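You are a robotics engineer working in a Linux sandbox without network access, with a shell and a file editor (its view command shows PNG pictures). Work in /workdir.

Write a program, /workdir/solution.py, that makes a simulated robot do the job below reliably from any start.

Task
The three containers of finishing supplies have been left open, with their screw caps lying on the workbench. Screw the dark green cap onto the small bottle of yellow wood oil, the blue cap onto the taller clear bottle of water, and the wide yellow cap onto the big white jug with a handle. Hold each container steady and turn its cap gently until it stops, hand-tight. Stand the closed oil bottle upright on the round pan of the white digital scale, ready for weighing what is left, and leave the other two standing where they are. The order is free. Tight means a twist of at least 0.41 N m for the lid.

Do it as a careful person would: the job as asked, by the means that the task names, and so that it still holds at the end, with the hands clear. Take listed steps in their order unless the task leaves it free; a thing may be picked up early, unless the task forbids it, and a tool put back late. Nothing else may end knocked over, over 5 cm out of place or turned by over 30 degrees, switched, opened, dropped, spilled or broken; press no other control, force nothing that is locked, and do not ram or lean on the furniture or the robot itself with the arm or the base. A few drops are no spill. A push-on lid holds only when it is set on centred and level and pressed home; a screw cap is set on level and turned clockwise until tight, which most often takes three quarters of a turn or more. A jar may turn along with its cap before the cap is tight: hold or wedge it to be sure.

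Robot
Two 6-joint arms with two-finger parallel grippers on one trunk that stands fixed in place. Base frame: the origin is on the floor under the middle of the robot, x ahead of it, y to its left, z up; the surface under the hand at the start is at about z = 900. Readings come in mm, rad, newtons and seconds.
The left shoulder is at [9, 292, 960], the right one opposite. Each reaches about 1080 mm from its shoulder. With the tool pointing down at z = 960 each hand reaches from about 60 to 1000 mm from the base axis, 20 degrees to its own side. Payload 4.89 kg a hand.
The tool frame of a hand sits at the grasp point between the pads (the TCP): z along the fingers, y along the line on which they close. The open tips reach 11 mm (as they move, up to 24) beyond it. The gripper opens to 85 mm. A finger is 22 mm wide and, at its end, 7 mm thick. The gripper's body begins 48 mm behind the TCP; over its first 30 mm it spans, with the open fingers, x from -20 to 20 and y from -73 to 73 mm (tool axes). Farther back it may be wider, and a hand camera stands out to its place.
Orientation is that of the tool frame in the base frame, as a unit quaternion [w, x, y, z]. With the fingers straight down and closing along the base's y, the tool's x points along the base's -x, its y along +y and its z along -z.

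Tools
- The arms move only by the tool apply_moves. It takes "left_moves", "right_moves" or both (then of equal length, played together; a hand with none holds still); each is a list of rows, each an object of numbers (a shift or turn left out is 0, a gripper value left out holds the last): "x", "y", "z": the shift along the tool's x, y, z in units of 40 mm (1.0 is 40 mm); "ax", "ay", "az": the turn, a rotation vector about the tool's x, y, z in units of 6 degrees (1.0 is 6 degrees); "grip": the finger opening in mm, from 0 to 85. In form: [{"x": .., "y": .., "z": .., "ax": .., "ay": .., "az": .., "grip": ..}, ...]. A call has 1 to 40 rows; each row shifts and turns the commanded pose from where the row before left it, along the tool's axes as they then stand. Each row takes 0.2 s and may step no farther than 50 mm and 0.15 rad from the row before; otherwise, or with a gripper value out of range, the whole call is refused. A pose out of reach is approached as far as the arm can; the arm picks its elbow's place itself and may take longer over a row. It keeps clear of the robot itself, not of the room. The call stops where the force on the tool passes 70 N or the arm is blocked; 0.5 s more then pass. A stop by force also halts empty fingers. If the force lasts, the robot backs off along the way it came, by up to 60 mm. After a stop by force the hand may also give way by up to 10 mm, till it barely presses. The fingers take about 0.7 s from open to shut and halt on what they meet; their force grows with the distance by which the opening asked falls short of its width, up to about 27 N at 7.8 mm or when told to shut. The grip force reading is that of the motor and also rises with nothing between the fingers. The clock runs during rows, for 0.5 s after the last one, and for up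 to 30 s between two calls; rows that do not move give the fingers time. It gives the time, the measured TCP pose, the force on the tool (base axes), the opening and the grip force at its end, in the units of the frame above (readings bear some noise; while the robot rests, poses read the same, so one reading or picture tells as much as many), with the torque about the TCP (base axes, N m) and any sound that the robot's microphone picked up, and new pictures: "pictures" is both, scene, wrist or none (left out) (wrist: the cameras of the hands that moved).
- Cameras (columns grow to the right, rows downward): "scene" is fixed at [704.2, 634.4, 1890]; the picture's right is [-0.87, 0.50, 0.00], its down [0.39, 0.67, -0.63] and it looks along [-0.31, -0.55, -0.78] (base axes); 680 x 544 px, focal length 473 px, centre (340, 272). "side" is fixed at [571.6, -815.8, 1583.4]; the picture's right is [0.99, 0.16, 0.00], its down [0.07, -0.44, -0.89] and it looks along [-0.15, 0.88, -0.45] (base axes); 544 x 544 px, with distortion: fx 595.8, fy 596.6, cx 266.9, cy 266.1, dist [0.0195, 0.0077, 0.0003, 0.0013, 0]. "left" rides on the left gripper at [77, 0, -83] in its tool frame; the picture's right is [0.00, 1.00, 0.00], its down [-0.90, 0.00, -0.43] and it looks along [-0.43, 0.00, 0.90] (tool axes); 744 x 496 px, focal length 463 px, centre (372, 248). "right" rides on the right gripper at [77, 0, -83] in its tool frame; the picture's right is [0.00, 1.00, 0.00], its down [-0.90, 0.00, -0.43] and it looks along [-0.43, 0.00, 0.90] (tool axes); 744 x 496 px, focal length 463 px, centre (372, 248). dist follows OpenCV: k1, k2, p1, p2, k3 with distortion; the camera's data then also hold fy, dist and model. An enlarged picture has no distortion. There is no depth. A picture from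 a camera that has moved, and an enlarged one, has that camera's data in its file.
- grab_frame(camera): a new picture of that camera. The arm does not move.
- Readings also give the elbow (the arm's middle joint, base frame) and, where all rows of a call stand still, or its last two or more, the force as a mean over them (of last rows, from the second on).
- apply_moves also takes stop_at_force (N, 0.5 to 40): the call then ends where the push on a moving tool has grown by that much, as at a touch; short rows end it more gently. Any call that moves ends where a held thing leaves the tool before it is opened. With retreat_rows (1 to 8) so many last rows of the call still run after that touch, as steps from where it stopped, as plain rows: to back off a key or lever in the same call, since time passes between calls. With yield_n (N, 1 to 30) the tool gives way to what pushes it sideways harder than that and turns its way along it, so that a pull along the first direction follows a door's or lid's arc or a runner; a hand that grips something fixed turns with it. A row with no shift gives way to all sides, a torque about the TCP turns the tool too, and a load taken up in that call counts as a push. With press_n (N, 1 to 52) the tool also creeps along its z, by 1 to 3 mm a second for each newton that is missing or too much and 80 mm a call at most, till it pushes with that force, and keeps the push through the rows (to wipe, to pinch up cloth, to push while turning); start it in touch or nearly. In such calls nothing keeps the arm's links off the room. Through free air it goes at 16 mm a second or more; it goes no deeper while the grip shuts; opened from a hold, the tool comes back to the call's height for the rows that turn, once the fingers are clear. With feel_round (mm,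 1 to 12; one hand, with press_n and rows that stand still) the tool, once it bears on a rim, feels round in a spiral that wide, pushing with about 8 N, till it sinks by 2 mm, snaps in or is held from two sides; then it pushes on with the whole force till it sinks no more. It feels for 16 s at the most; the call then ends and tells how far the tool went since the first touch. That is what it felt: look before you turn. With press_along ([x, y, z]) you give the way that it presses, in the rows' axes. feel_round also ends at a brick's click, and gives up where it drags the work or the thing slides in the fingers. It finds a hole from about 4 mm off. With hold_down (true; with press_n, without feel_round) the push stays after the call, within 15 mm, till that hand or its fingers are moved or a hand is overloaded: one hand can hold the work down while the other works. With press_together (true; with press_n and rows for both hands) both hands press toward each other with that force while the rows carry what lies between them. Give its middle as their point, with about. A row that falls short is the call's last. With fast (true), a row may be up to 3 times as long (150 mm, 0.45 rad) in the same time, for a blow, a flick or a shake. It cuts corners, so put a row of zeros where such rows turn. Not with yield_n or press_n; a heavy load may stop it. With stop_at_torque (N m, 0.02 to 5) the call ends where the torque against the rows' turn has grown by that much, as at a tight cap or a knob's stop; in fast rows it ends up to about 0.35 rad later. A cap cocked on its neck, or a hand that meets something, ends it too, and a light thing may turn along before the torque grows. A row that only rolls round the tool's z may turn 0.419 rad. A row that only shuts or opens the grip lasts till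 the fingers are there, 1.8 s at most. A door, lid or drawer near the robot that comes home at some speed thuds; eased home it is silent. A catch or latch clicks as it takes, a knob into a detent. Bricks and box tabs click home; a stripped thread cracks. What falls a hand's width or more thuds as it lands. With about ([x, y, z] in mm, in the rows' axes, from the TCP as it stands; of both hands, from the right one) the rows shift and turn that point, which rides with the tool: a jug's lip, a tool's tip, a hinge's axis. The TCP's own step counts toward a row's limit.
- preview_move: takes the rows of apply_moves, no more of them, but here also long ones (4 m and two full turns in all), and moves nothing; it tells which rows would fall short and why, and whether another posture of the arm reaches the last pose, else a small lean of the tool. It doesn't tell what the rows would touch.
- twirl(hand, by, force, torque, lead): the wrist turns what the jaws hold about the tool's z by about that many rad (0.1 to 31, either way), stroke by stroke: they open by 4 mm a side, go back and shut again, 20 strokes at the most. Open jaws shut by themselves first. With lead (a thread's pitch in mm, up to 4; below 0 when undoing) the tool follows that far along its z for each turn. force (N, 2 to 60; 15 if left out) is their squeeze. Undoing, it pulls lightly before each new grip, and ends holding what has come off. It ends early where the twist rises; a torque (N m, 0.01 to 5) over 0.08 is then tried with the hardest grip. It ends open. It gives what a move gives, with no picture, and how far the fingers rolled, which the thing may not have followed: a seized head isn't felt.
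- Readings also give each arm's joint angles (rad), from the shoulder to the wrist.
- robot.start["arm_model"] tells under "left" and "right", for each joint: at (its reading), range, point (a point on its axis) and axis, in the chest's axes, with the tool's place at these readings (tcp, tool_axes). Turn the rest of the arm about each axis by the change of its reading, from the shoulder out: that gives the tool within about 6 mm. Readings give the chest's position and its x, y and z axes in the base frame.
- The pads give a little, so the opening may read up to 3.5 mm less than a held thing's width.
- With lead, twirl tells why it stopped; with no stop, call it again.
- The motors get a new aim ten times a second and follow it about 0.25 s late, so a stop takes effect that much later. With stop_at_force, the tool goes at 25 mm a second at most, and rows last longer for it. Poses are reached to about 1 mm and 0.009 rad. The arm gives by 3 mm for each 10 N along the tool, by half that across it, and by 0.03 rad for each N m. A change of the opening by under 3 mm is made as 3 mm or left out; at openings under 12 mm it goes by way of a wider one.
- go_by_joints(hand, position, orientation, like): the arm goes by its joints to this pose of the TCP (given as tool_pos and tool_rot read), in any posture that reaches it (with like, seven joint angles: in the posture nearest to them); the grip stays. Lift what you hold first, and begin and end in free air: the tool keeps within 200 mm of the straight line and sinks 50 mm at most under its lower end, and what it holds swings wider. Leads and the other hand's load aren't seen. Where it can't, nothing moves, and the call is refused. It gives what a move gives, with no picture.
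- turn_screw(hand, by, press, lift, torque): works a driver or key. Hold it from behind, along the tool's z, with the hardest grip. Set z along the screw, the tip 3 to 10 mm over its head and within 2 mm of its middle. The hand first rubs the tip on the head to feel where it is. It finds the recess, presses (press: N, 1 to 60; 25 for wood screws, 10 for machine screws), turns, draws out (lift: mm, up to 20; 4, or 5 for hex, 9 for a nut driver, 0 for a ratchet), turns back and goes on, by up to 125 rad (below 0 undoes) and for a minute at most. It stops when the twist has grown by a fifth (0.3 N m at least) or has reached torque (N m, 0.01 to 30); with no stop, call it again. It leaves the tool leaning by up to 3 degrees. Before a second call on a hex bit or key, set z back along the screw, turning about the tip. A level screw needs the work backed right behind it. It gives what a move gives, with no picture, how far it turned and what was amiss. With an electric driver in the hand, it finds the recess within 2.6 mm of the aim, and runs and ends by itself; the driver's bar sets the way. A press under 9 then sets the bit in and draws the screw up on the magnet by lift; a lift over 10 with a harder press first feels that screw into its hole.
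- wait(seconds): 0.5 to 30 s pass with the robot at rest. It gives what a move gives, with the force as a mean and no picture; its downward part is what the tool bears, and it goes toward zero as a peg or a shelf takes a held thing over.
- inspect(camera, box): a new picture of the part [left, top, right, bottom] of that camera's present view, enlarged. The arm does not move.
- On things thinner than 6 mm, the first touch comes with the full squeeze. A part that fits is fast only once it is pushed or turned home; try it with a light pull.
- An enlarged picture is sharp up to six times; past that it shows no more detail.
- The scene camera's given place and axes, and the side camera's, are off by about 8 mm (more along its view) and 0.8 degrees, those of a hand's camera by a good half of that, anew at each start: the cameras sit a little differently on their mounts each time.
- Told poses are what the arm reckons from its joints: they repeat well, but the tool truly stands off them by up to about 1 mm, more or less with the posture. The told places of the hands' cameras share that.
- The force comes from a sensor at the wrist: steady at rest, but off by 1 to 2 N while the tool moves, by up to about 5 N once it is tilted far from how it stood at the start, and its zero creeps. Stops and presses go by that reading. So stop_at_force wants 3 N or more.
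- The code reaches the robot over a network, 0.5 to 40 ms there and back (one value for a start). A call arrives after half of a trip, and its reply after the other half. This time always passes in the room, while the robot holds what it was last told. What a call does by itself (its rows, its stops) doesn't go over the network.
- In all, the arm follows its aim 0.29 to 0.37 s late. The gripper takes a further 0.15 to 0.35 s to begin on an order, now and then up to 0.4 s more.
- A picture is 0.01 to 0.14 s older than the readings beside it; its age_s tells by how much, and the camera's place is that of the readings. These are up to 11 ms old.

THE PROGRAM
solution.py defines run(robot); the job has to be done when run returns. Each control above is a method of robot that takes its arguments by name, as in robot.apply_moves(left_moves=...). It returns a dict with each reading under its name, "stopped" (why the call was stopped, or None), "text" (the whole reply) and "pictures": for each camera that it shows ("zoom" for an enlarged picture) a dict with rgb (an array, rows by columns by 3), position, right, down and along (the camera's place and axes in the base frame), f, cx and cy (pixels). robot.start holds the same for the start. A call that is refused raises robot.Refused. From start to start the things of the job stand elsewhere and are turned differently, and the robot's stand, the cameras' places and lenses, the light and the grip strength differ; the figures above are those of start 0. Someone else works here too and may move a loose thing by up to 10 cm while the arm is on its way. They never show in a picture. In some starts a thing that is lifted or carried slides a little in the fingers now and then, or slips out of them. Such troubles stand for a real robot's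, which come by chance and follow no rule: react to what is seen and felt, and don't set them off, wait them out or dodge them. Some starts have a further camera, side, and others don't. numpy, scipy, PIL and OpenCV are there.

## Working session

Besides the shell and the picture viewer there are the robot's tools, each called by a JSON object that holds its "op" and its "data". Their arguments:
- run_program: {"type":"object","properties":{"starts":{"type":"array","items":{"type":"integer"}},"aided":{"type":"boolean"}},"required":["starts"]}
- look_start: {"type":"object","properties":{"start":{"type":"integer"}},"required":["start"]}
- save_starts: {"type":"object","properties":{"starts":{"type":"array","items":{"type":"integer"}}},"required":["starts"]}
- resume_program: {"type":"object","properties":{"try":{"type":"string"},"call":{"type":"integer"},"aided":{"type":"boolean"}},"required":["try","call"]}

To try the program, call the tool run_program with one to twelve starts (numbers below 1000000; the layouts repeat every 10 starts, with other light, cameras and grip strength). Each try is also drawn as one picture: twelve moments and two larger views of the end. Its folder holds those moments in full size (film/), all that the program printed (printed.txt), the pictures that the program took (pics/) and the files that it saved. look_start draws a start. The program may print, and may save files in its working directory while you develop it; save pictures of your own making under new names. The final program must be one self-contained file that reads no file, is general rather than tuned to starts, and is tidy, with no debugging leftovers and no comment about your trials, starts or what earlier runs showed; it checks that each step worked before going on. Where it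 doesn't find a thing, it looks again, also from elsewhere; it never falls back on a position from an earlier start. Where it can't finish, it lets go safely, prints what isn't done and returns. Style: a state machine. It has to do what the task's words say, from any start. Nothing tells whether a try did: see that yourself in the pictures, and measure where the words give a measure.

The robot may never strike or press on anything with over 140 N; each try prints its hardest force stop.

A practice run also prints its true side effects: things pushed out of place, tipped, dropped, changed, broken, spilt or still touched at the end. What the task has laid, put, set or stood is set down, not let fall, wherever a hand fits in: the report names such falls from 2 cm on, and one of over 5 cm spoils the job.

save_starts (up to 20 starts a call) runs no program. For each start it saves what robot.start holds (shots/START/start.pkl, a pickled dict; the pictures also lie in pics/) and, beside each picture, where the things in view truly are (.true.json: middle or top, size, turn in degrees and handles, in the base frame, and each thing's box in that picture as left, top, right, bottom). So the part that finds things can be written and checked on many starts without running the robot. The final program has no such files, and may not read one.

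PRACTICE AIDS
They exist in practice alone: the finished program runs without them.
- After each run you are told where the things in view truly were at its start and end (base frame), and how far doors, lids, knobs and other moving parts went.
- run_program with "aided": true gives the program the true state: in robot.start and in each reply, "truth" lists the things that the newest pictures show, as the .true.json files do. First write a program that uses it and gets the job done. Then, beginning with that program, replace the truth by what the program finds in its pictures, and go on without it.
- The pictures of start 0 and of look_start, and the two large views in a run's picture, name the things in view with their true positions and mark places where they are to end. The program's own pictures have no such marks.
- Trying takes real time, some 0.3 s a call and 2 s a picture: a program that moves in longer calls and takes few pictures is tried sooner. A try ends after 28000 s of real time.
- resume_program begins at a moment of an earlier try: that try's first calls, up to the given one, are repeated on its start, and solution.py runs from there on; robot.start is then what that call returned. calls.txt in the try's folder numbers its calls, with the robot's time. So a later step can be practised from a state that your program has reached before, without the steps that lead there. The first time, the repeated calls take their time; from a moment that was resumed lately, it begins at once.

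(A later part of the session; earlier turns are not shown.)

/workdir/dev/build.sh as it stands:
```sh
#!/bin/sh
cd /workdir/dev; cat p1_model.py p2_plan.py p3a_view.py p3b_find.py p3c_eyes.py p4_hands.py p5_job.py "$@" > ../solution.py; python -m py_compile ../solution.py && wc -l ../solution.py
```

```bash
cd /workdir/dev; cat p5_job.py
```

```text
# ---------------------------------------------------------------- the job

TIGHT = 0.41  # N m
FIRM = 0.18   # from this twist on, the cap is in the last part of its thread
MAX_SETBACKS = 14
UPRIGHT, LEANING = (0,), (0, 15, 30, 45)


class Job:
    """The state machine: each state is a method that returns the next one."""

    def __init__(self, robot):
        self.robot = robot
        self.oil, self.water, self.jug, self.scale = make_things()
        self.containers = (self.oil, self.water, self.jug)
        self.things = [self.scale, *self.containers, *(container.cap for container in self.containers)]
        self.planner = Planner(robot.start, self.things, self.scale)
        self.hands = Hands(robot, self.planner)
        self.eyes = Eyes(self.hands)
        self.resume = self.survey  # the state from which the job goes on after a setback
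        self.container = None      # the one being worked on
        self.capping = None        # the plan for it
        self.fetcher = None        # the hand that fetches its cap, and the leans that it may use
        self.carried = None        # while the cap is held: the hand, and its pose from the cap's rim
        self.hold = None           # the hold on the container, from the moment that the hand closes in
        self.setbacks = 0

    def run(self):
        state = self.survey
        while state is not None:
            try:
                state = state()
            except (Setback, self.robot.Refused) as trouble:
                print(f"Setback in {state.__name__}: {trouble}")
                self.setbacks += 1
                state = self.recover if self.setbacks <= MAX_SETBACKS else self.give_up if state != self.give_up else None
        for line in self.not_done() or ["Done: all three caps are tight and the oil bottle stands on the scale."]:
            print(line)

    def not_done(self):
        lines = [f"Not done: the {c.cap.name} is not tight on the {c.name}." for c in self.containers if c.twist < TIGHT]
        return lines + ([] if self.oil.foot > BENCH else ["Not done: the oil bottle is not on the scale."])

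    # ---- looking

    def update(self, thing, view):
        """Finds a thing in a view; returns how far it is from where it was thought to be, or None."""
        found = self.eyes.locate(thing, view)
        if found is None:
            return None
        shift = np.inf if thing.xy is None else np.linalg.norm(found[0] - thing.xy) + 60 * abs(wrapped(found[1] - thing.yaw))
        thing.xy, thing.yaw = found
        return shift

    def look_at(self, hand, thing):
        """A fresh look at a thing that should be in view; returns how far it has moved."""
        shift = self.update(thing, self.eyes.view(hand))
        if shift is None:
            raise Setback(f"the {thing.name} is not to be seen")
        return shift

    def view_from(self, hand, pose):
        self.hands.travel(hand, pose)
        return self.eyes.view(hand)

    def watch(self, hand, thing, coming=None):
        """Brings a hand's camera to where it sees a thing well, clear of a hold that the other hand is about to take."""
        context = self.hands.context(hand)
        if coming is not None:
            arm = self.planner.arms[coming.hand]
            centres, radii = arm.spheres([arm.joints(*coming.pose), arm.joints(*coming.ready)], coming.opening)
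            context["partner"] = np.vstack([context["partner"][0][0], *centres]), np.hstack([context["partner"][1], radii, radii])
        pose = self.planner.viewpoint(hand, thing, **context)
        if pose is None:
            raise Setback(f"the {hand} hand can't get a view of the {thing.name}")
        self.hands.travel(hand, pose)

    def rest(self):
        for hand in sorted(HANDS, key=lambda hand: -self.hands.pose(hand)[0][2]):
            self.hands.travel(hand, self.planner.rest(hand))
            if self.hands.opening(hand) < OPEN - 3:
                self.hands.grip(hand, OPEN)

    def look_over(self):
        """Finds everything anew, from as many places as it takes; returns what it did not find."""
        wanted = [t for t in self.things if not any(t is c.cap and c.closed for c in self.containers)]
        if self.oil.foot > BENCH:
            wanted.remove(self.scale)
        search = Search(self.planner, wanted)
        for _ in range(14):
            hand, pose = search.next_lookout({hand: self.hands.pose(hand) for hand in HANDS})
            self.hands.travel(other(hand), self.planner.rest(other(hand)))
            view = self.view_from(hand, pose)
            search.found([thing for thing in search.wanted() if self.update(thing, view) is not None])
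            if not search.wanted():
                break
        self.rest()
        return search.wanted()

    # ---- holding a container

    def ready_hold(self, hold, replan, watcher=None):
        """Brings a hand to the container's side, anew if that is moved meanwhile. A watcher's camera or its own tells."""
        container = self.container
        for _ in range(4):
            if hold is None:
                raise Setback(f"no way to hold the {container.name}")
            along = container.handle if hold.closed else -container.handle
            planned_at = container.spot(along, 0, 0)
            if watcher:
                self.watch(watcher, container, hold)
            if not watcher or self.look_at(watcher, container) < 10:
                if abs(self.hands.opening(hold.hand) - hold.opening) > 3:
                    self.hands.grip(hold.hand, hold.opening)
                self.hands.travel(hold.hand, hold.ready)
                if self.look_at(watcher or hold.hand, container) < 7:
                    shift = container.spot(along, 0, 0) - planned_at
                    hold.pose, hold.ready = ((pose[0] + shift, pose[1]) for pose in (hold.pose, hold.ready))
                    return hold
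                self.hands.travel(hold.hand, self.planner.rest(hold.hand))
            hold = replan()
        raise Setback(f"the {container.name} does not stay in place")

    def take_hold(self, hold):
        hands, hand = self.hands, hold.hand
        hands.move(hand, hold.ready, within=1.0)
        self.hold = hold
        hands.move(hand, hold.pose, step=5, stop_at_force=6, within=1.2)
        if hold.closed:
            if abs(hands.grip(hand, 0) - hold.closed) > 6:
                raise Setback(f"the fingers missed the {self.container.name}")
            return
        before = hands.force(hand)[2]
        if not hands.lower(hand, 25):
            raise Setback(f"the hand did not meet the {self.container.name}")
        down = [float(part) for part in hands.pose(hand)[1].T @ -UP]
        hands.play(hand, [{}] * 8, press_n=22, press_along=down, hold_down=True)
        if hands.force(hand)[2] - before < 12:
            raise Setback(f"the hand does not bear on the {self.container.name}")

    def let_go_of_container(self):
        hands, hold = self.hands, self.hold
        if hold.closed:
            hands.grip(hold.hand, hold.opening)
        else:
            hands.toward(hold.hand, raised(hands.pose(hold.hand), 15), step=4)
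        self.hold = None
        position, axes = hands.pose(hold.hand)
        way_back = axes @ hold.pose[1].T @ (hold.ready[0] - hold.pose[0])
        hands.move(hold.hand, (position + way_back, axes), step=10)

    # ---- states

    def survey(self):
        """Learns how each hand's camera sits on its mount, from high over the bench and from close by."""
        self.rest()
        for hand in HANDS:
            poses = [(self.planner.rest(hand)[0], downward(azimuth)) for azimuth in np.radians((55, -55, 0))]
            self.eyes.calibrate(hand, [self.view_from(hand, pose) for pose in poses])
        if self.look_over():
            raise Setback("not everything is in sight")
        self.planner.used = [thing.xy for thing in self.things]
        for hand in HANDS:
            poses = self.planner.free_spot(hand, 100, np.radians((-50, 0, 50))) or []
            self.eyes.calibrate(hand, [self.view_from(hand, pose) for pose in poses])
            self.rest()
        self.resume = self.choose
        return self.choose

    def choose(self):
        """Picks the next thing that can be done as things now stand."""
        missing = self.look_over()
        for container in self.containers:
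            self.container = container
            if container in missing or container.cap in missing:
                continue
            if container.twist < TIGHT:
                state = self.plan_capping()
                if state is not None:
                    return state
            elif container is self.oil and container.foot == BENCH and self.scale not in missing:
                return self.take_bottle
        if self.not_done():
            raise Setback("not found: " + ", ".join(t.name for t in missing) if missing else "no way to go on")
        return None

    def plan_capping(self):
        """Plans the hold and the turning, and returns the state to begin with, or None if there is no way."""
        container, cap = self.container, self.container.cap
        place, cap.xy = cap.xy, None
        plans = [plan for plan in (self.planner.capping(container, [hand]) for hand in HANDS) if plan]
        if not plans:
            return None
        if container.closed:
            self.capping = max(plans, key=lambda plan: plan.score)
            return self.steady_container
        cap.xy = place
        direct = [(plan.score + score, plan) for plan in plans
                  for score, _ in self.planner.cap_grasps(plan.hand, cap, UPRIGHT)[:1]]
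        if direct:
            self.capping = max(direct, key=lambda option: option[0])[1]
            self.fetcher = self.capping.hand, UPRIGHT
            return self.fetch_cap
        indirect = [(score, hand) for hand in HANDS for score, _ in self.planner.cap_grasps(hand, cap, LEANING)[:1]]
        if indirect:
            self.fetcher = max(indirect)[1], LEANING
            return self.fetch_cap
        return None

    def fetch_cap(self):
        """Takes the cap off the bench: upright to set it on, or as it can be had to move it into the open."""
        hands, (hand, leans), cap = self.hands, self.fetcher, self.container.cap
        hands.grip(hand, 2 * cap.radius + 18)
        for _ in range(4):
            grasps = self.planner.cap_grasps(hand, cap, leans)
            if not grasps:
                raise Setback(f"no room to take the {cap.name}")
            offset, axes = grasps[0][1][0] - cap.at(0), grasps[0][1][1]
            hands.travel(hand, backed(grasps[0][1], 75))
            if self.look_at(hand, cap) < 6:
                break
        hands.move(hand, backed((cap.at(0) + offset, axes), cap.height + 8), step=15, stop_at_force=6, within=0.8)
        if self.look_at(hand, cap) > 4:
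            raise Setback(f"the {cap.name} has moved")
        hands.move(hand, (cap.at(0) + offset, axes), step=5, stop_at_force=6, within=0.5)
        if abs(hands.grip(hand, 0) - 2 * cap.radius) > 4:
            raise Setback(f"the fingers missed the {cap.name}")
        self.eyes.view(hand)
        self.carried, cap.xy = (hand, (offset, axes)), None
        hands.load[hand] = [(*axes.T @ (cap.height / 2 * UP - offset), cap.radius + 2)]
        hands.move(hand, backed(hands.pose(hand), 75), step=15)
        return self.steady_container if leans == UPRIGHT else self.put_cap_down

    def put_cap_down(self):
        hands, (hand, grasp), cap = self.hands, self.carried, self.container.cap
        context = dict(hands.context(hand), opening=2 * cap.radius + 18, load=())
        pose = self.planner.cap_place(hand, grasp, hands.pose(hand)[0][:2], **context)
        if pose is None:
            raise Setback(f"no place to put the {cap.name} down")
        hands.travel(hand, raised(pose, 30))
        hands.move(hand, raised(pose, 8), step=8, stop_at_force=6)
        hands.lower(hand, 9)
        hands.grip(hand, 2 * cap.radius + 18)
        self.carried, hands.load[hand], cap.xy = None, [], pose[0][:2]
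        hands.move(hand, backed(pose, 80), step=15)
        self.rest()
        return self.choose

    def steady_container(self):
        def replan():
            self.capping = self.planner.capping(self.container, [hand])
            return self.capping and self.capping.hold

        hand = self.capping.hand
        self.take_hold(self.ready_hold(self.capping.hold, replan, hand))
        return self.set_cap if self.carried else self.tighten

    def set_cap(self):
        """Lowers the cap over the neck, feeling for it where the cap meets the rim."""
        hands, hand, container = self.hands, self.capping.hand, self.container
        cap = container.cap
        hands.travel(hand, self.planner.over_neck(hand, container, self.capping.first_roll, WATCH_HEIGHT))
        if self.look_at(hand, container) > 8:
            raise Setback(f"the {container.name} was pushed aside")
        if abs(hands.opening(hand) - 2 * cap.radius) > 4:
            raise Setback(f"the {cap.name} has slipped out")
        seat = self.planner.over_neck(hand, container, self.capping.first_roll)
        hands.move(hand, raised(seat, cap.depth + 9), step=10, stop_at_force=6, within=0.5)
        if not hands.lower(hand, cap.depth + 14):
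            raise Setback(f"the {cap.name} did not meet the neck")
        for reach in (5, 8, None):
            if hands.pose(hand)[0][2] < seat[0][2] + 0.4 * cap.depth:
                break
            if reach is None:
                raise Setback(f"the {cap.name} does not go over the neck")
            hands.play(hand, [{}] * 5, press_n=8, feel_round=reach)
        container.xy = hands.pose(hand)[0][:2]
        container.closed = True
        self.carried, hands.load[hand] = None, []
        return self.tighten

    def tighten(self):
        """Turns the cap stroke by stroke, the last part in small steps, up to its stop and never back."""
        hands, hand, container, plan = self.hands, self.capping.hand, self.container, self.capping
        cap = container.cap
        zero, firm_turn, peak = hands.twist(hand), 0.0, 0.0
        for _ in range(20):
            while True:
                before = hands.joints(hand)[5]
                left = np.degrees((plan.last_roll - before) * np.sign(plan.last_roll - plan.first_roll))
                if left < 2:
                    break
                if peak < FIRM:
                    count = 1 + int(left / 7)
                    stopped = hands.play(hand, [{"az": float(left / count / 6)}] * count, press_n=6, stop_at_torque=FIRM)
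                    peak = FIRM if stopped else hands.twist(hand) - zero
                    continue
                hands.play(hand, [{"az": 0.4}], press_n=3)
                twist = hands.twist(hand) - zero
                peak = max(peak, twist)
                firm_turn += 2.4 if twist > FIRM else 0.0
                if twist > cap.stop_twist or firm_turn > 45:
                    container.twist = peak
                    return self.let_go
            position = hands.pose(hand)[0]
            hands.grip(hand, 2 * cap.radius + 12)
            start = position, self.planner.over_neck(hand, container, plan.first_roll)[1]
            hands.toward(hand, raised((position, hands.pose(hand)[1]), 2))
            hands.move(hand, start, within=0.7)
            zero = hands.twist(hand)
            if abs(hands.grip(hand, 0) - 2 * cap.radius) > 4:
                raise Setback(f"the fingers lost the {cap.name}")
        raise Setback(f"the {cap.name} does not get tight")

    def let_go(self):
        hands, hand = self.hands, self.capping.hand
        hands.grip(hand, 2 * self.container.cap.radius + 14)
        hands.move(hand, raised(hands.pose(hand), WATCH_HEIGHT), step=15)
        self.let_go_of_container()
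        self.look_at(hand, self.container)
        print(f"The {self.container.cap.name} is on the {self.container.name}, at {self.container.twist:.2f} N m.")
        self.rest()
        return self.choose

    def take_bottle(self):
        self.take_hold(self.ready_hold(self.planner.carrying(self.oil), lambda: self.planner.carrying(self.oil)))
        return self.carry_bottle

    def carry_bottle(self):
        hands, hold, bottle = self.hands, self.hold, self.oil
        hand = hold.hand
        way = self.planner.carry_way(hold, bottle, hands.context(hand)["partner"])
        if way is None:
            raise Setback("no free way to the scale")
        self.eyes.view(hand)
        for pose in way[1]:
            hands.move(hand, pose, step=15)
            self.eyes.view(hand)
            if abs(hands.opening(hand) - hold.closed) > 6:
                raise Setback("the oil bottle has slipped out")
        return self.set_down

    def set_down(self):
        hands, hand = self.hands, self.hold.hand
        if not hands.lower(hand, 20):
            raise Setback("the oil bottle did not meet the pan")
        self.oil.xy, self.oil.foot = self.scale.xy.copy(), BENCH + self.scale.height
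        self.let_go_of_container()
        self.rest()
        return self.choose

    def recover(self):
        """Puts down and lets go of whatever is held, and brings the hands clear."""
        if self.hold:
            self.let_go_of_container()
        if self.carried:
            hand = self.carried[0]
            if self.hands.opening(hand) > 10:
                self.hands.travel(other(hand), self.planner.rest(other(hand)))
                return self.put_cap_down
            self.carried, self.hands.load[hand] = None, []
        self.rest()
        return self.resume

    def give_up(self):
        return None


def run(robot):
    Job(robot).run()
```

```bash
cd /workdir/dev; cat p3a_view.py p3b_find.py p3c_eyes.py
```

```text
# ---------------------------------------------------------------- pictures

GREY = (1 / 3, 1 / 3, 1 / 3)


class View:
    """A picture from a hand's camera. The mount is the camera's error: a shift and a turn in its own axes."""

    def __init__(self, hand, picture, mount, fingers):
        self.hand = hand
        self.told = np.array(picture["position"]), np.column_stack([picture[k] for k in ("right", "down", "along")])
        self.focal, self.centre = picture["f"], np.array([picture["cx"], picture["cy"]]) - 0.5
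        self.logs = np.log(picture["rgb"].astype(np.float32) + 8)
        self.remount(mount)
        self.hidden = np.zeros(self.logs.shape[:2], np.uint8)
        centres, radii = fingers
        for pixel, radius, depth in zip(self.pixels(centres), radii, (centres - self.place) @ self.axes[:, 2]):
            if depth > 2 * radius:
                cv2.circle(self.hidden, tuple(map(int, pixel)), int(self.focal * radius / depth), 1, -1)

    def remount(self, mount):
        place, axes = self.told
        self.place, self.axes = place + axes @ mount[:3], axes @ Rotation.from_rotvec(mount[3:]).as_matrix()

    def pixels(self, points):
        local = (points - self.place) @ self.axes
        return self.centre + self.focal * local[..., :2] / np.maximum(local[..., 2:], 1.0)

    def on_level(self, pixels, z):
        """Where the rays through these pixels meet the level z."""
        rays = np.insert((pixels - self.centre) / self.focal, 2, 1.0, axis=-1) @ self.axes.T
        return self.place + rays * (z - self.place[2]) / np.minimum(rays[..., 2:], -0.05)

    def shade(self, weights, blur=0.7):
        """A weighted sum of the logarithms of red, green and blue; NaN where the fingers are in the way."""
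        image = cv2.GaussianBlur(self.logs @ np.float32(weights), (0, 0), blur)
        return np.where(self.hidden, np.nan, image)

    def sample(self, image, points):
        """The image's values at an array of points; NaN outside the picture."""
        pixels = self.pixels(points).astype(np.float32).reshape(-1, points.shape[-2], 2)
        return cv2.remap(image, pixels, None, cv2.INTER_LINEAR, borderValue=np.nan).reshape(points.shape[:-1])

    def flat(self, image, corner, size, z):
        """The image as it lies on the level z, a pixel to the mm: columns run along x from the corner, rows along y."""
        lens = np.array([[self.focal, 0, self.centre[0]], [0, self.focal, self.centre[1]], [0, 0, 1]])
        mapping = lens @ self.axes.T @ np.column_stack([[1, 0, 0], [0, 1, 0], [*corner, z] - self.place])
        return cv2.warpPerspective(image, mapping, tuple(size), flags=cv2.INTER_LINEAR | cv2.WARP_INVERSE_MAP,
                                   borderValue=np.nan)


def wood_matches(views):
    """Spots of the bench's grain that two views both show, as (view, pixels, other view, pixels)."""
    corner = np.mean([view.place[:2] for view in views], axis=0) - [220, 420]
    grains = []
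    for view in views:
        image = view.flat(view.shade(GREY), corner, (720, 840), BENCH)
        seen = np.isfinite(image)
        image = np.where(seen, image, np.nanmean(image)).astype(np.float32)
        grain = np.tanh(12 * (cv2.GaussianBlur(image, (0, 0), 1.0) - cv2.GaussianBlur(image, (0, 0), 5.0)))
        grains.append((grain, cv2.erode(seen.astype(np.uint8), np.ones((61, 61)), borderValue=0)))
    half, reach, matches = 20, 24, []
    for (first, (grain, seen)), (second, (other_grain, other_seen)) in itertools.combinations(zip(views, grains), 2):
        shared = np.pad((seen & other_seen)[half + reach:-half - reach, half + reach:-half - reach], half + reach)
        corners, pairs = cv2.goodFeaturesToTrack(grain, 150, 0.01, 24, mask=shared, blockSize=15), []
        for column, row in [] if corners is None else corners[:, 0].astype(int):
            patch = grain[row - half:row + half + 1, column - half:column + half + 1]
            area = other_grain[row - half - reach:row + half + reach + 1, column - half - reach:column + half + reach + 1]
            likeness = cv2.matchTemplate(area, patch, cv2.TM_CCOEFF_NORMED)
            _, best, _, (i, j) = cv2.minMaxLoc(likeness)
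            if best > 0.6 and 0 < min(i, j) and max(i, j) < 2 * reach:
                shift = [i - reach + summit(likeness[j, i - 1:i + 2]), j - reach + summit(likeness[j - 1:j + 2, i]), 0]
                spot = np.array([*corner + [column, row], BENCH])
                pairs.append((spot, spot + shift))
        if pairs:
            here, there = np.swapaxes(pairs, 0, 1)
            matches.append((first, first.pixels(here), second, second.pixels(there)))
    return matches


def summit(values):
    """Where a parabola through three values peaks, from the middle one."""
    return 0.5 * (values[0] - values[2]) / min(values[0] - 2 * values[1] + values[2], -1e-9)


def fit_mount(views):
    """The mount with which these views agree about the bench's grain, and the number of spots that bear it out."""
    usual = np.array([4.0, 4.0, 4.0, 0.008, 0.008, 0.008])

    def misfit(scaled):
        for view in views:
            view.remount(scaled * usual)
        gaps = [(first.on_level(here, BENCH) - second.on_level(there, BENCH))[:, :2].ravel()
                * 500 / (max(first.told[0][2], second.told[0][2]) - BENCH) for first, here, second, there in matches]
        return np.concatenate([*gaps, 0.3 * scaled])

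    scaled = np.zeros(6)
    for tolerances in ((3.0, 1.0), (0.4,)):
        matches = wood_matches(views)
        for tolerance in tolerances:
            scaled = least_squares(misfit, scaled, loss="cauchy", f_scale=tolerance).x
        gaps = np.hypot(*misfit(scaled)[:-6].reshape(-1, 2).T)
    return scaled * usual, int(np.sum(gaps < 1.0))


# ---------------------------------------------------------------- finding things

@dataclass
class Colour:
    weights: tuple   # of the logarithms of red, green and blue, for a shade in which it stands out
    contrast: float  # by how much it usually does so
    sure: float      # a match this good counts anywhere; half as good, only where the thing was last seen
    low: tuple       # its least and greatest tint
    high: tuple


COLOURS = {
    "green": Colour((-1.5, 1.0, 0.0), 0.35, 0.85, (0.13, -0.15, -9), (0.9, 0.65, 0.3)),
    "green ring": Colour((-1.5, 1.0, 0.0), 0.35, 0.65, (0.04, -0.15, -9), (0.9, 0.6, 0.3)),
    "blue": Colour((-1.25, 0.0, 1.0), 0.45, 0.87, (-0.4, 0.48, -9), (0.4, 9, 9)),
    "blue ring": Colour((-1.25, 0.0, 1.0), 0.45, 0.65, (-0.4, 0.48, -9), (0.4, 9, 9)),
    "yellow": Colour((0.8, 0.8, -0.8), 0.35, 0.85, (-0.15, -9, -9), (9, 0.25, 9)),
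    "dark": Colour((-1 / 3, -1 / 3, -1 / 3), 0.6, 0.55, (-0.15, 0.0, -9), (0.2, 0.6, 0.1)),
    "white": Colour((-0.2, 0.0, 0.9), 0.15, 0.5, (-0.15, 0.15, -0.2), (0.2, 0.6, 9)),
}
WORKSPACE = (120, -850), (1100, 850)


def spokes(count):
    angles = np.linspace(0, 2 * np.pi, count, endpoint=False)
    return np.column_stack([np.cos(angles), np.sin(angles), np.zeros(count)])


def candidates(view, image, mark, z, low, high, count=4):
    """The likeliest centres of a mark between two corners, as (about the share of its outline that shows, centre)."""
    rows, columns = image.shape
    corners = view.on_level(np.array([(0, 0), (columns, 0), (0, rows), (columns, rows)]), z)[:, :2]
    low, high = np.maximum(low, corners.min(axis=0)), np.minimum(high, corners.max(axis=0))
    if min(high - low) < 6 or view.place[2] < z + 50:
        return []
    size, margin = (high - low).astype(int), int(mark.radius) + 6
    top, bottom = (view.flat(image, low - margin, size + 2 * margin, z - drop) for drop in (0, mark.wall or 0))
    shares = []
    for spoke in spokes(24):
        def value(level, offset):
            i, j = np.round(margin + (mark.radius + offset) * spoke[:2]).astype(int)
            return level[j:j + size[1]:2, i:i + size[0]:2]

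        if mark.wall is None:
            contrast = 2 * (value(top, 0) - np.maximum(value(top, -4.5), value(top, 4.5)))
        else:
            contrast = value(top, -2.5) - np.fmin(value(top, 2.5), value(bottom, 2.5))
        shares.append(np.nan_to_num(np.clip(contrast / COLOURS[mark.colour].contrast, -0.5, 1)))
    scores, found = np.mean(shares, axis=0), []
    for _ in range(count):
        _, best, _, spot = cv2.minMaxLoc(scores)
        found.append((best, np.array([*low + 2 * np.array(spot), z])))
        cv2.circle(scores, spot, int(mark.radius / 2), -1, -1)
    return found


def refine(view, image, mark, centre):
    """Fits the mark's circle to its edge or ring, where no wall is in front; returns it and the share that fits."""
    directions, offsets = spokes(72), np.linspace(-6, 6, 61)
    for _ in range(3):
        profile = view.sample(image, centre + (mark.radius + offsets[None, :, None]) * directions[:, None])
        if mark.wall is None:
            strength = profile[:, 13:-13] - (profile[:, :-26] + profile[:, 26:]) / 2
            trust = np.ones(len(directions))
        else:
            strength = profile[:, 10:-16] - profile[:, 16:-10]
            away = (centre - view.place)[:2] / (view.place - centre)[2]
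            trust = np.where(directions[:, :2] @ away * mark.wall > -0.8, 1.0, 0.1)
        strength = np.nan_to_num(strength)
        edges = offsets[13:-13][strength.argmax(axis=1)]
        weights = trust * np.clip(strength.max(axis=1) / COLOURS[mark.colour].contrast, 1e-3, 0.5)
        shift = np.zeros(2)
        for tolerance in (2.0, 1.0, 0.6):
            firm = np.sqrt(weights / (1 + ((edges - directions[:, :2] @ shift) / tolerance) ** 2))
            shift = np.linalg.lstsq(directions[:, :2] * firm[:, None], edges * firm, rcond=None)[0]
        centre = centre + [*shift, 0.0]
    slack = 0.8 + 0.7 * np.linalg.norm(centre - view.place) / view.focal
    return centre, np.average((np.abs(edges) < slack) & (weights > 0.2 * trust), weights=trust)


def jug_outline():
    """The edges of the jug's white top and handle, around its neck: points, and the ways out from them."""
    edges = [((u, 58, 205), (0, 1, 0)) for u in range(-54, 16, 10)]
    edges += [((-84, v, 205), (-1, 0, 0)) for v in (5, 15, 25)]
    edges += [((-56 - 28 * np.cos(a), 30 + 28 * np.sin(a), 205), (-np.cos(a), np.sin(a), 0)) for a in (0.4, 0.8, 1.2)]
    edges += [((24, v, z), (1, 0, 0)) for v, z in ((22, 232), (32, 224), (42, 215), (50, 209))]
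    edges += [((u, 12, 220), (0, 1, 0)) for u in (34, 42, 50)]
    edges = np.array(edges, float)
    return np.concatenate([edges, edges * [1, -1, 1]]).transpose(1, 0, 2)


def jug_yaw(view, neck):
    """Which way the handle of a jug with its neck at this place points, and about the share of its outline seen."""
    images, (points, outward) = (view.shade(COLOURS["white"].weights), view.shade((-1.5, 0, 1.5))), jug_outline()
    yaws = np.radians(np.arange(-180, 180, 1.0))
    turns = Rotation.from_rotvec(yaws[:, None] * UP).as_matrix().transpose(0, 2, 1)
    shares = []
    for width in (2, 5):
        inside, outside = ((points + side * outward) @ turns + [*neck[:2], BENCH] for side in (-width, width))
        contrast = np.max([view.sample(image, inside) - view.sample(image, outside) for image in images], axis=0)
        shares.append(np.nan_to_num(np.clip(contrast / (0.06 * width), -0.5, 1)).mean(axis=1))
    best = np.sum(shares, axis=0).argmax()
    return yaws[best], shares[1][best]


def tint(view, mark, centre, wood):
    """How much greener, how much bluer and how much brighter than the bench a mark is."""
    radii = mark.radius * np.array([1.0] if mark.wall is None else [0.4, 0.8])
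    points = centre + radii[:, None, None] * spokes(36)
    red, green, blue = [np.nanmedian(view.sample(view.shade(weights), points)) for weights in np.eye(3)] - wood
    return np.array([2 * green - red - blue, blue - red, green])


class Eyes:
    """The two hand cameras."""

    def __init__(self, hands):
        self.hands = hands
        self.mounts = {hand: np.zeros(6) for hand in HANDS}
        self.surveyed = {hand: [self.as_view(hand, hands.reading["pictures"][hand])] for hand in HANDS}
        self.wood = {hand: np.median(view.logs[view.hidden == 0], axis=0) for hand, (view,) in self.surveyed.items()}

    def as_view(self, hand, picture):
        (position, axes), spheres = self.hands.pose(hand), hand_spheres(self.hands.opening(hand))
        return View(hand, picture, self.mounts[hand], (position + spheres[:, :3] @ axes.T, spheres[:, 3]))

    def view(self, hand):
        return self.as_view(hand, self.hands.grab_frame(hand))

    def calibrate(self, hand, views):
        """Fits the camera's mount to these views and the earlier ones."""
        self.surveyed[hand] += views
        mount, support = fit_mount(self.surveyed[hand])
        if support < 60:
            raise Setback(f"the {hand} camera's pictures don't fit together")
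        self.mounts[hand] = mount

    def locate(self, thing, view):
        """Where a thing stands and how it is turned, or None if the view doesn't show it clearly."""
        mark = thing.mark()
        colour = COLOURS[mark.colour]
        image, found = view.shade(colour.weights), []
        for share, centre in candidates(view, image, mark, thing.foot + mark.height, *WORKSPACE):
            if share < colour.sure / 2:
                break
            centre, fit = refine(view, image, mark, centre)
            yaw, outline = jug_yaw(view, centre) if mark.colour == "dark" else (0.0, 1.0)
            expected = thing.xy is not None and np.linalg.norm(centre[:2] - thing.xy) < 10 and abs(wrapped(yaw - thing.yaw)) < 0.2
            match = share * fit * outline * (2 if expected else 1)
            if match > colour.sure:
                shown = tint(view, mark, centre, self.wood[view.hand])
                if np.all((shown > colour.low) & (shown < colour.high)):
                    found.append((match, centre[:2], yaw))
        return max(found, key=lambda item: item[0])[1:] if found else None
```

```bash
cd /workdir/dev; cat mock.py; cat ev.py show.py logs.py; ./build.sh dbg.py
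```

```text
"""Kinematic stand-in for the robot: tests the job's planning on layouts with moved things."""
import pickle,time,sys,copy,io,contextlib
exec(''.join(open(f).read() for f in 'p1_model.py p2_plan.py p3a_view.py p3b_find.py p3c_eyes.py p4_hands.py p5_job.py'.split()))
src=open('tplan.py').read(); exec(src[src.index('L={'):src.index('start=pickle')]); exec(src[src.index('def desc'):src.index("if __name__")])
START=pickle.load(open('../shots/0/start.pkl','rb'))
class Mock:
    class Refused(Exception): pass
    def __init__(s,layout,seed,moves):
        s.rng=np.random.default_rng(seed); s.start=dict(START); s.r=dict(START); s.calls=s.rows=s.pics=0; s.least=(99,''); s.notes=[]
        oil,water,jug,scale=make_things(); o,w,j,d=layout; d=np.array(d,float)
        oil.xy=np.array(o,float);water.xy=np.array(w,float);jug.xy=np.array(j[:2],float);jug.yaw=np.radians(j[2])
        scale.xy=d+[781,292]; oil.cap.xy=d+[330,270];water.cap.xy=d+[300,50];jug.cap.xy=d+[300,-200]; s.d=d
        s.T={t.name:t for t in (oil,water,jug,scale,oil.cap,water.cap,jug.cap)}; s.P=Planner(START,list(s.T.values()),scale)
        s.pose={h:(np.array(START[h+'_tool_pos']),Rotation.from_quat(np.roll(START[h+'_tool_rot'],-1)).as_matrix()) for h in HANDS}
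        s.q={h:s.P.arms[h].joints(*s.pose[h]) for h in HANDS}
        s.tomove=list(s.rng.choice([n for n in s.T if n!='scale'],moves,replace=False)); s.job=None
    def shove(s,t):
        others=[x for x in s.T.values() if x is not t]
        for _ in range(200):
            a=s.rng.uniform(0,7); xy=t.xy+s.rng.uniform(40,100)*np.array([np.cos(a),np.sin(a)]); new=replace(t,xy=xy,yaw=t.yaw+s.rng.uniform(-.3,.3)*(t.name=='jug'))
            ring=np.array([new.spot(u,v,10) for u in (-85,0,85) for v in (-59,0,59)]) if t.name=='jug' else new.at(10)+t.radius*spokes(12)
            if s.P.gaps(ring,0,s.P.blocks(others)).min()<15 or ring[:,0].min()<200+s.d[0] or ring[:,0].max()>720+s.d[0] or ring[:,1].min()<-495+s.d[1]: continue
            if min(s.P.gaps(*s.P.arms[h].spheres(s.q[h],85),s.P.blocks([new])).min() for h in HANDS)<20: continue
            t.xy,t.yaw=new.xy,new.yaw; s.notes.append(f'moved {t.name} to {xy.round()} {np.degrees(t.yaw):.0f}'); return
    def apply_moves(s,left_moves=None,right_moves=None,**o):
        h='left' if left_moves else 'right'; s.calls+=1; stopped=None; job=s.job
        for row in left_moves or right_moves:
            s.rows+=1; d=40*np.array([row.get(k,0) for k in 'xyz']); a=np.radians(6*np.array([row.get(k,0) for k in ('ax','ay','az')]))
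            if np.linalg.norm(d)>50 or np.linalg.norm(a)>0.15 and not (abs(a[2])<0.419 and np.linalg.norm(a[:2])+np.linalg.norm(d)==0): raise s.Refused('row too long')
            p,R=s.pose[h]; new=(p+R@d,R@Rotation.from_rotvec(a).as_matrix())
            lo,hi=Arm.LOW,Arm.HIGH; Arm.LOW,Arm.HIGH=lo-.06,hi+.06; q=s.P.arms[h].joints(*new); Arm.LOW,Arm.HIGH=lo,hi
            if q is None: stopped='out of reach'; break
            s.pose[h],s.q[h]=new,q
            if 'grip' in row: s.r[h+'_grip_width']=row['grip']
            c=job.container
            for n in list(s.tomove):
                t=s.T[n]
                if c is not None and n in (c.name,c.cap.name) and t.xy is not None and job.hold is None and np.linalg.norm(new[0]-t.at(t.height))<s.rng.uniform(100,300): s.tomove.remove(n); s.shove(t)
            near=[t for t in s.T.values() if t.xy is not None and c is not None and t.name in (c.name,c.cap.name)]
            near=min(near,key=lambda t:np.linalg.norm(t.at(t.height/2)-new[0]),default=None)
            if job.hold is not None and c is job.oil and c.twist>0 and job.hold.hand==h: near=s.T['oil bottle']
            room=s.P.clearance(h,q,s.r[h+'_grip_width'],partner=s.P.arms[other(h)].spheres(s.q[other(h)],s.r[other(h)+'_grip_width']),touching=near)[0]
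            if room<s.least[0]: s.least=(room,[f.f_code.co_name for f in frames()][2:6])
        s.r.update({h+'_tool_pos':s.pose[h][0].copy(),h+'_tool_rot':np.roll(Rotation.from_matrix(s.pose[h][1]).as_quat(),1),h+'_joint angles':np.insert(s.q[h],2,0),'stopped':stopped})
        if o.get('hold_down'): s.r[h+'_wrist_force']=[0,0,22]
        elif 'grip' not in row: s.r[h+'_wrist_force']=[0,0,0]
        return dict(s.r)
def frames():
    f=sys._getframe(2)
    while f: yield f; f=f.f_back
class Eyes:
    def __init__(s,hands): s.h=hands; s.m=hands.robot
    def view(s,hand): s.m.pics+=1; return hand,s.h.pose(hand)
    def calibrate(s,*a): pass
    def cap_in_hand(s,*a): return np.zeros(3)
    def bottle_in_hand(s,*a): return np.zeros(3)
    def locate(s,thing,view):
        t=s.m.T[thing.name]; pose=view[1]
        if t.xy is None or abs(t.foot-thing.foot)>1: return None
        ray=t.at(thing.mark().height)-pose[0]-pose[1]@CAMERA; r,d,z=ray@pose[1]@CAMERA_AXES; m=thing.mark().radius*.7
        if z<0 or (abs(r)+m)/z>.8 or (m-d)/z>.53 or (d+m)/z>(.53 if (abs(r)+m)/z<.32 else .22) or np.hypot(*ray[:2])/-ray[2]>(1.1 if z>200 else 1.7): return None
        line=np.linspace(t.at(thing.mark().height),pose[0]+pose[1]@CAMERA,30)
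        if s.m.P.gaps(line,0,s.m.P.blocks([x for x in s.m.T.values() if x is not t and x.name!='scale'])).min()<0: return None
        return t.xy+s.m.rng.normal(0,.4,2),(t.yaw+s.m.rng.normal(0,.02))*(t.name=='jug')
class Hands(Hands):
    def lower(s,hand,distance): s.toward(hand,raised(s.pose(hand),-distance+(20 if distance==25 else 8 if distance==20 else 1 if distance==9 else 5))); return True
    def grip(s,hand,opening):
        job=s.robot.job; names=[f.f_code.co_name for f in frames()]; T=s.robot.T
        if opening==0 and 'take_hold' in names: opening=job.hold.closed
        elif opening==0 and 'ready_hold' not in names:
            opening=2*job.container.cap.radius; T[job.container.cap.name].xy=None
        elif 'put_cap_down' in names and job.carried: T[job.container.cap.name].xy=(s.pose(hand)[0]-s.pose(hand)[1]@job.carried[1][1].T@job.carried[1][0])[:2]; s.robot.notes.append('cap put at %s'%T[job.container.cap.name].xy.round())
        elif 'set_down' in names: T['oil bottle'].xy,T['oil bottle'].foot=T['scale'].xy,937
        return super().grip(hand,opening)
class Job(Job):
    def tighten(s):
        h,p=s.capping.hand,s.capping; s.robot.notes.append(f"{s.container.name[:3]}:{h[0]}{abs(np.degrees(p.first_roll-p.last_roll)):.0f} {desc(p.hold)}")
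        n=12; s.hands.play(h,[{'az':abs(np.degrees(p.last_roll-p.first_roll))/6/n}]*n); s.container.twist=.6; return s.let_go
    def set_down(s):
        s.robot.notes.append('carry '+desc(s.hold)); return super().set_down()
def trial(layout,seed,moves):
    m=Mock(L[layout],seed,moves); m.job=job=Job(m); t=time.process_time(); out=io.StringIO()
    with contextlib.redirect_stdout(out): job.run()
    return not job.not_done(),m,time.process_time()-t,[l for l in out.getvalue().splitlines() if l.startswith('Setback')]
def one(a):
    ok,m,t,sb=trial(*a); short={}
    for l in sb: short[l[11:]]=short.get(l[11:],0)+1
    return ok,m.least[0],len(sb),f"{a} {'ok' if ok else 'FAIL'} cpu {t:.0f} calls {m.calls} rows {m.rows} pics {m.pics} least {m.least[0]:.0f} {m.least[1] if m.least[0]<0 else ''} {short or ''}",m.notes
if __name__=='__main__':
    from multiprocessing import Pool
    moves,n0,n1=map(int,sys.argv[1:4]); R=[]
    with Pool(2) as pool:
        for ok,least,n,line,notes in pool.imap(one,[(i%10,i,moves) for i in range(n0,n1)]):
            R.append(ok)
            if len(sys.argv)>4 or not ok or least<-3 or n>2: print(line); print('      ',' | '.join(notes if len(sys.argv)>4 else [x for x in notes if x[:5] in('moved','cap p')]),flush=True)
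    print(sum(R),'of',len(R))
import sys,numpy as np
from logs import load
def true_of(v,name,near=None):
    key={'oil bottle':'wood oil','water bottle':'clean water','jug':'water jug','scale':'scale pan'}.get(name); out=[]
    for t in v['truth'] or []:
        c=np.array(t.get('centre',t.get('top')),float)
        if key and t['name'].endswith(key): return c,t['yaw']
        if not key and t['name']=='lid' and near is not None and np.linalg.norm(c[:2]-near)<30: return c,0
    return None,None
if __name__=='__main__':
    L=load(sys.argv[1]); a,b=(int(x) for x in sys.argv[2:4]) if len(sys.argv)>3 else (0,999)
    for i,v in enumerate(L):
        if not a<=i<b: continue
        out=[]
        for n,r in v.get('found',{}).items():
            s=n.split()[-2][:3]+'C' if 'cap' in n else n[:3]
            if r is None: out.append('-'+s); continue
            c,y=true_of(v,n,r[0]); e='?'+str(r[0].round().astype(int).tolist()) if c is None else '(%.1f,%.1f)'%tuple(r[0]-c[:2])
            out.append(s+e+('y%.0f'%((np.degrees(r[1])-y+180)%360-180) if n=='jug' and c is not None else ''))
        w=[x for x in v['where'] if x not in('view','view_from','look_at','run','<listcomp>')]
        print(i,v['hand'][0],v['pose'][0].round().astype(int).tolist(),w[0] if w else '',' '.join(out))
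import sys
from logs import *
def sheet(L,idx,out,cols=3,sc=0.7):
    ims=[]
    for i in idx:
        im=cv2.resize(L[i]['rgb'][:,:,::-1],None,fx=sc,fy=sc,interpolation=cv2.INTER_AREA); cv2.putText(im,str(i),(5,20),0,0.7,(0,255,255),2); ims.append(im)
    while len(ims)%cols: ims.append(ims[0]*0)
    cv2.imwrite(out,np.vstack([np.hstack(ims[k:k+cols]) for k in range(0,len(ims),cols)]))
if __name__=='__main__':
    L=load(sys.argv[1]); sheet(L,[int(a) for a in sys.argv[2].split(',')],'tmp/s.png',int(sys.argv[3]) if len(sys.argv)>3 else 3,float(sys.argv[4]) if len(sys.argv)>4 else 0.7)
import pickle,glob,cv2,numpy as np
def load(run):
    L=pickle.load(open(glob.glob(f'/workdir/runs/{run}/log.pkl' if 'start' in run else f'/workdir/runs/{run}*/log.pkl')[0],'rb'))
    for v in L: v['rgb']=cv2.imdecode(v['png'],1)[:,:,::-1].copy()
    return L
1421 ../solution.py
```

{"op": "run_program", "data": {"starts": [20,24,23], "aided": true}}

```text
start 20: the program ran to its end; ended at 612 s after 436 calls; force stops 0; side effects: store water/cap is still touched; picture: runs/013_start20/film.png
truly, at the start (base frame, mm): bottle of wood oil middle [439.0, 78.0, 974.0], turned 128.0 degrees; bottle of clean water middle [426.0, -52.0, 994.0], turned -126.0 degrees; deionised water jug middle [477.0, -200.0, 1034.0], turned 176.0 degrees; scale pan top [782.0, 291.0, 937.0], turned -90.0 degrees; lid middle [300.0, -200.0, 911.0], turned -90.0 degrees; lid middle [300.0, 50.0, 908.0], turned -90.0 degrees; lid middle [330.0, 270.0, 908.0], turned -90.0 degrees
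truly, at the end (base frame, mm): bottle of wood oil middle [784.0, 296.0, 1012.0], turned 38.0 degrees; bottle of clean water middle [426.0, -54.0, 994.0], turned -127.0 degrees; deionised water jug middle [477.0, -200.0, 1034.0], turned 176.0 degrees; scale pan top [782.0, 291.0, 937.0], turned -90.0 degrees; lid middle [479.0, -201.0, 1236.0], turned -89.0 degrees; lid middle [426.0, -54.0, 1083.0], turned 14.0 degrees
truly, parts that move: blue scale tare button slides from 0 (shut) to 2 (open) mm: -0 at the start, -0 to -0 on the way, -0 at the end; pink scale power button slides from 0 (shut) to 2 (open) mm: -0 at the start, -0 to -0 on the way, -0 at the end
The dark green cap is on the oil bottle, at 0.76 N m.
The blue cap is on the water bottle, at 0.69 N m.
Setback in steady_container: the jug is not to be seen
Setback in steady_container: the jug is not to be seen
Setback in steady_container: the jug is not to be seen
Setback in steady_container: the jug is not to be seen
Not done: the yellow cap is not tight on the jug.
cpu 22 s, real 641 s, 65 pictures, 371 moves, clock 612

start 24: the program ran to its end; ended at 546 s after 394 calls; force stops 0; side effects: none; picture: runs/013_start24/film.png
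truly, at the start (base frame, mm): bottle of wood oil middle [423.0, 120.0, 974.0], turned -78.0 degrees; bottle of clean water middle [504.0, -68.0, 994.0], turned -20.0 degrees; deionised water jug middle [467.0, -396.0, 1034.0], turned -104.0 degrees; scale pan top [832.0, 291.0, 937.0], turned -90.0 degrees; lid middle [350.0, -200.0, 911.0], turned -90.0 degrees; lid middle [350.0, 50.0, 908.0], turned -90.0 degrees
truly, at the end (base frame, mm): bottle of wood oil middle [834.0, 288.0, 1012.0], turned -172.0 degrees; bottle of clean water middle [503.0, -69.0, 994.0], turned -20.0 degrees; deionised water jug middle [467.0, -396.0, 1034.0], turned -104.0 degrees; scale pan top [832.0, 291.0, 937.0], turned -90.0 degrees; lid middle [458.0, -218.0, 911.0], turned -70.0 degrees; lid middle [503.0, -69.0, 1083.0], turned 24.0 degrees; green resin and wood plaque middle [830.0, -174.0, 907.0], turned -90.0 degrees; dark slate three-twenty-grit sandpaper middle [684.0, -551.0, 901.0], its own corners [[638.0, -517.0, 902.0], [659.0, -603.0, 900.0], [731.0, -580.0, 901.0], [708.0, -503.0, 902.0]], 100% lying open; clear plastic water cup middle [828.0, -395.0, 936.0], turned -90.0 degrees; narrow twelve-hundred-grit sandpaper strip middle [863.0, -305.0, 903.0], its own corners [[813.0, -300.0, 902.0], [831.0, -328.0, 901.0], [902.0, -306.0, 902.0], [906.0, -287.0, 903.0]], 100% lying open; grey four-hundred-grit sandpaper middle [867.0, -293.0, 900.0], its own corners [[826.0, -238.0, 900.0], [825.0, -332.0, 900.0], [901.0, -354.0, 900.0], [916.0, -252.0, 900.0]], 100% lying open; worn teal two-forty-grit sandpaper middle [711.0, -549.0, 900.0], its own corners [[658.0, -517.0, 900.0], [691.0, -602.0, 900.0], [759.0, -581.0, 900.0], [729.0, -497.0, 900.0]], 100%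 lying open; black fifteen-hundred-grit sandpaper middle [874.0, -277.0, 901.0], its own corners [[819.0, -239.0, 901.0], [814.0, -307.0, 901.0], [935.0, -329.0, 901.0], [929.0, -231.0, 901.0]], 100% lying open; dark blue thousand-grit sandpaper middle [878.0, -267.0, 902.0], its own corners [[845.0, -240.0, 902.0], [809.0, -299.0, 902.0], [909.0, -305.0, 902.0], [946.0, -234.0, 904.0]], 100% lying open
truly, parts that move: blue scale tare button slides from 0 (shut) to 2 (open) mm: -0 at the start, -0 to -0 on the way, -0 at the end; pink scale power button slides from 0 (shut) to 2 (open) mm: -0 at the start, -0 to -0 on the way, -0 at the end
The dark green cap is on the oil bottle, at 0.91 N m.
Setback in take_bottle: the oil bottle is not to be seen
The blue cap is on the water bottle, at 0.60 N m.
Setback in steady_container: the right arm did not get through: stopped in row 4 (right hand): the held thing left the tool; the commanded pose is now the measured one
Setback in fetch_cap: the yellow cap is not to be seen
Setback in fetch_cap: the yellow cap is not to be seen
Not done: the yellow cap is not tight on the jug.
cpu 21 s, real 576 s, 63 pictures, 331 moves, clock 546

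start 23: the program ran to its end; ended at 316 s after 218 calls; force stops 0; side effects: none; picture: runs/013_start23/film.png
truly, at the start (base frame, mm): bottle of wood oil middle [612.0, 231.0, 974.0], turned 119.0 degrees; bottle of clean water middle [399.0, 132.0, 994.0], turned -70.0 degrees; deionised water jug middle [521.0, -404.0, 1034.0], turned -168.0 degrees; scale pan top [882.0, 291.0, 937.0], turned -90.0 degrees; lid middle [400.0, -200.0, 911.0], turned -90.0 degrees
truly, at the end (base frame, mm): bottle of wood oil middle [611.0, 231.0, 974.0], turned 115.0 degrees; bottle of clean water middle [399.0, 132.0, 994.0], turned -70.0 degrees; deionised water jug middle [521.0, -404.0, 1034.0], turned -168.0 degrees; scale pan top [882.0, 291.0, 937.0], turned -90.0 degrees; lid middle [611.0, 231.0, 1043.0], turned -25.0 degrees; blue scale tare button middle [751.0, 288.0, 929.0], slid to -0.0 (shut 0.0, open 2.0); pink scale power button middle [760.0, 314.0, 929.0], slid to -0.0 (shut 0.0, open 2.0); lid middle [400.0, 50.0, 908.0], turned -90.0 degrees; white digital scale middle [841.0, 306.0, 919.0], turned -110.0 degrees; crumpled red sweet wrapper middle [932.0, 184.0, 904.0], turned 25.0 degrees; blue six-sided coaster middle [615.0, 530.0, 905.0], turned -75.0 degrees; crumpled red sweet wrapper middle [929.0, 400.0, 904.0], turned -60.0 degrees; sanding block middle [740.0, 565.0, 915.0], turned -80.0 degrees; lid middle [400.0, -200.0, 911.0], turned -90.0 degrees; green resin and wood plaque middle [880.0, -174.0, 907.0], turned -90.0 degrees
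truly, parts that move: blue scale tare button slides from 0 (shut) to 2 (open) mm: -0 at the start, -0 to -0 on the way, -0 at the end; pink scale power button slides from 0 (shut) to 2 (open) mm: -0 at the start, -0 to -0 on the way, -0 at the end
The dark green cap is on the oil bottle, at 0.87 N m.
Setback in take_bottle: the oil bottle is not to be seen
Setback in take_bottle: the oil bottle is not to be seen
Setback in take_bottle: the oil bottle is not to be seen
Setback in take_bottle: the oil bottle is not to be seen
Not done: the blue cap is not tight on the water bottle.
Not done: the yellow cap is not tight on the jug.
Not done: the oil bottle is not on the scale.
cpu 19 s, real 333 s, 37 pictures, 181 moves, clock 316
```

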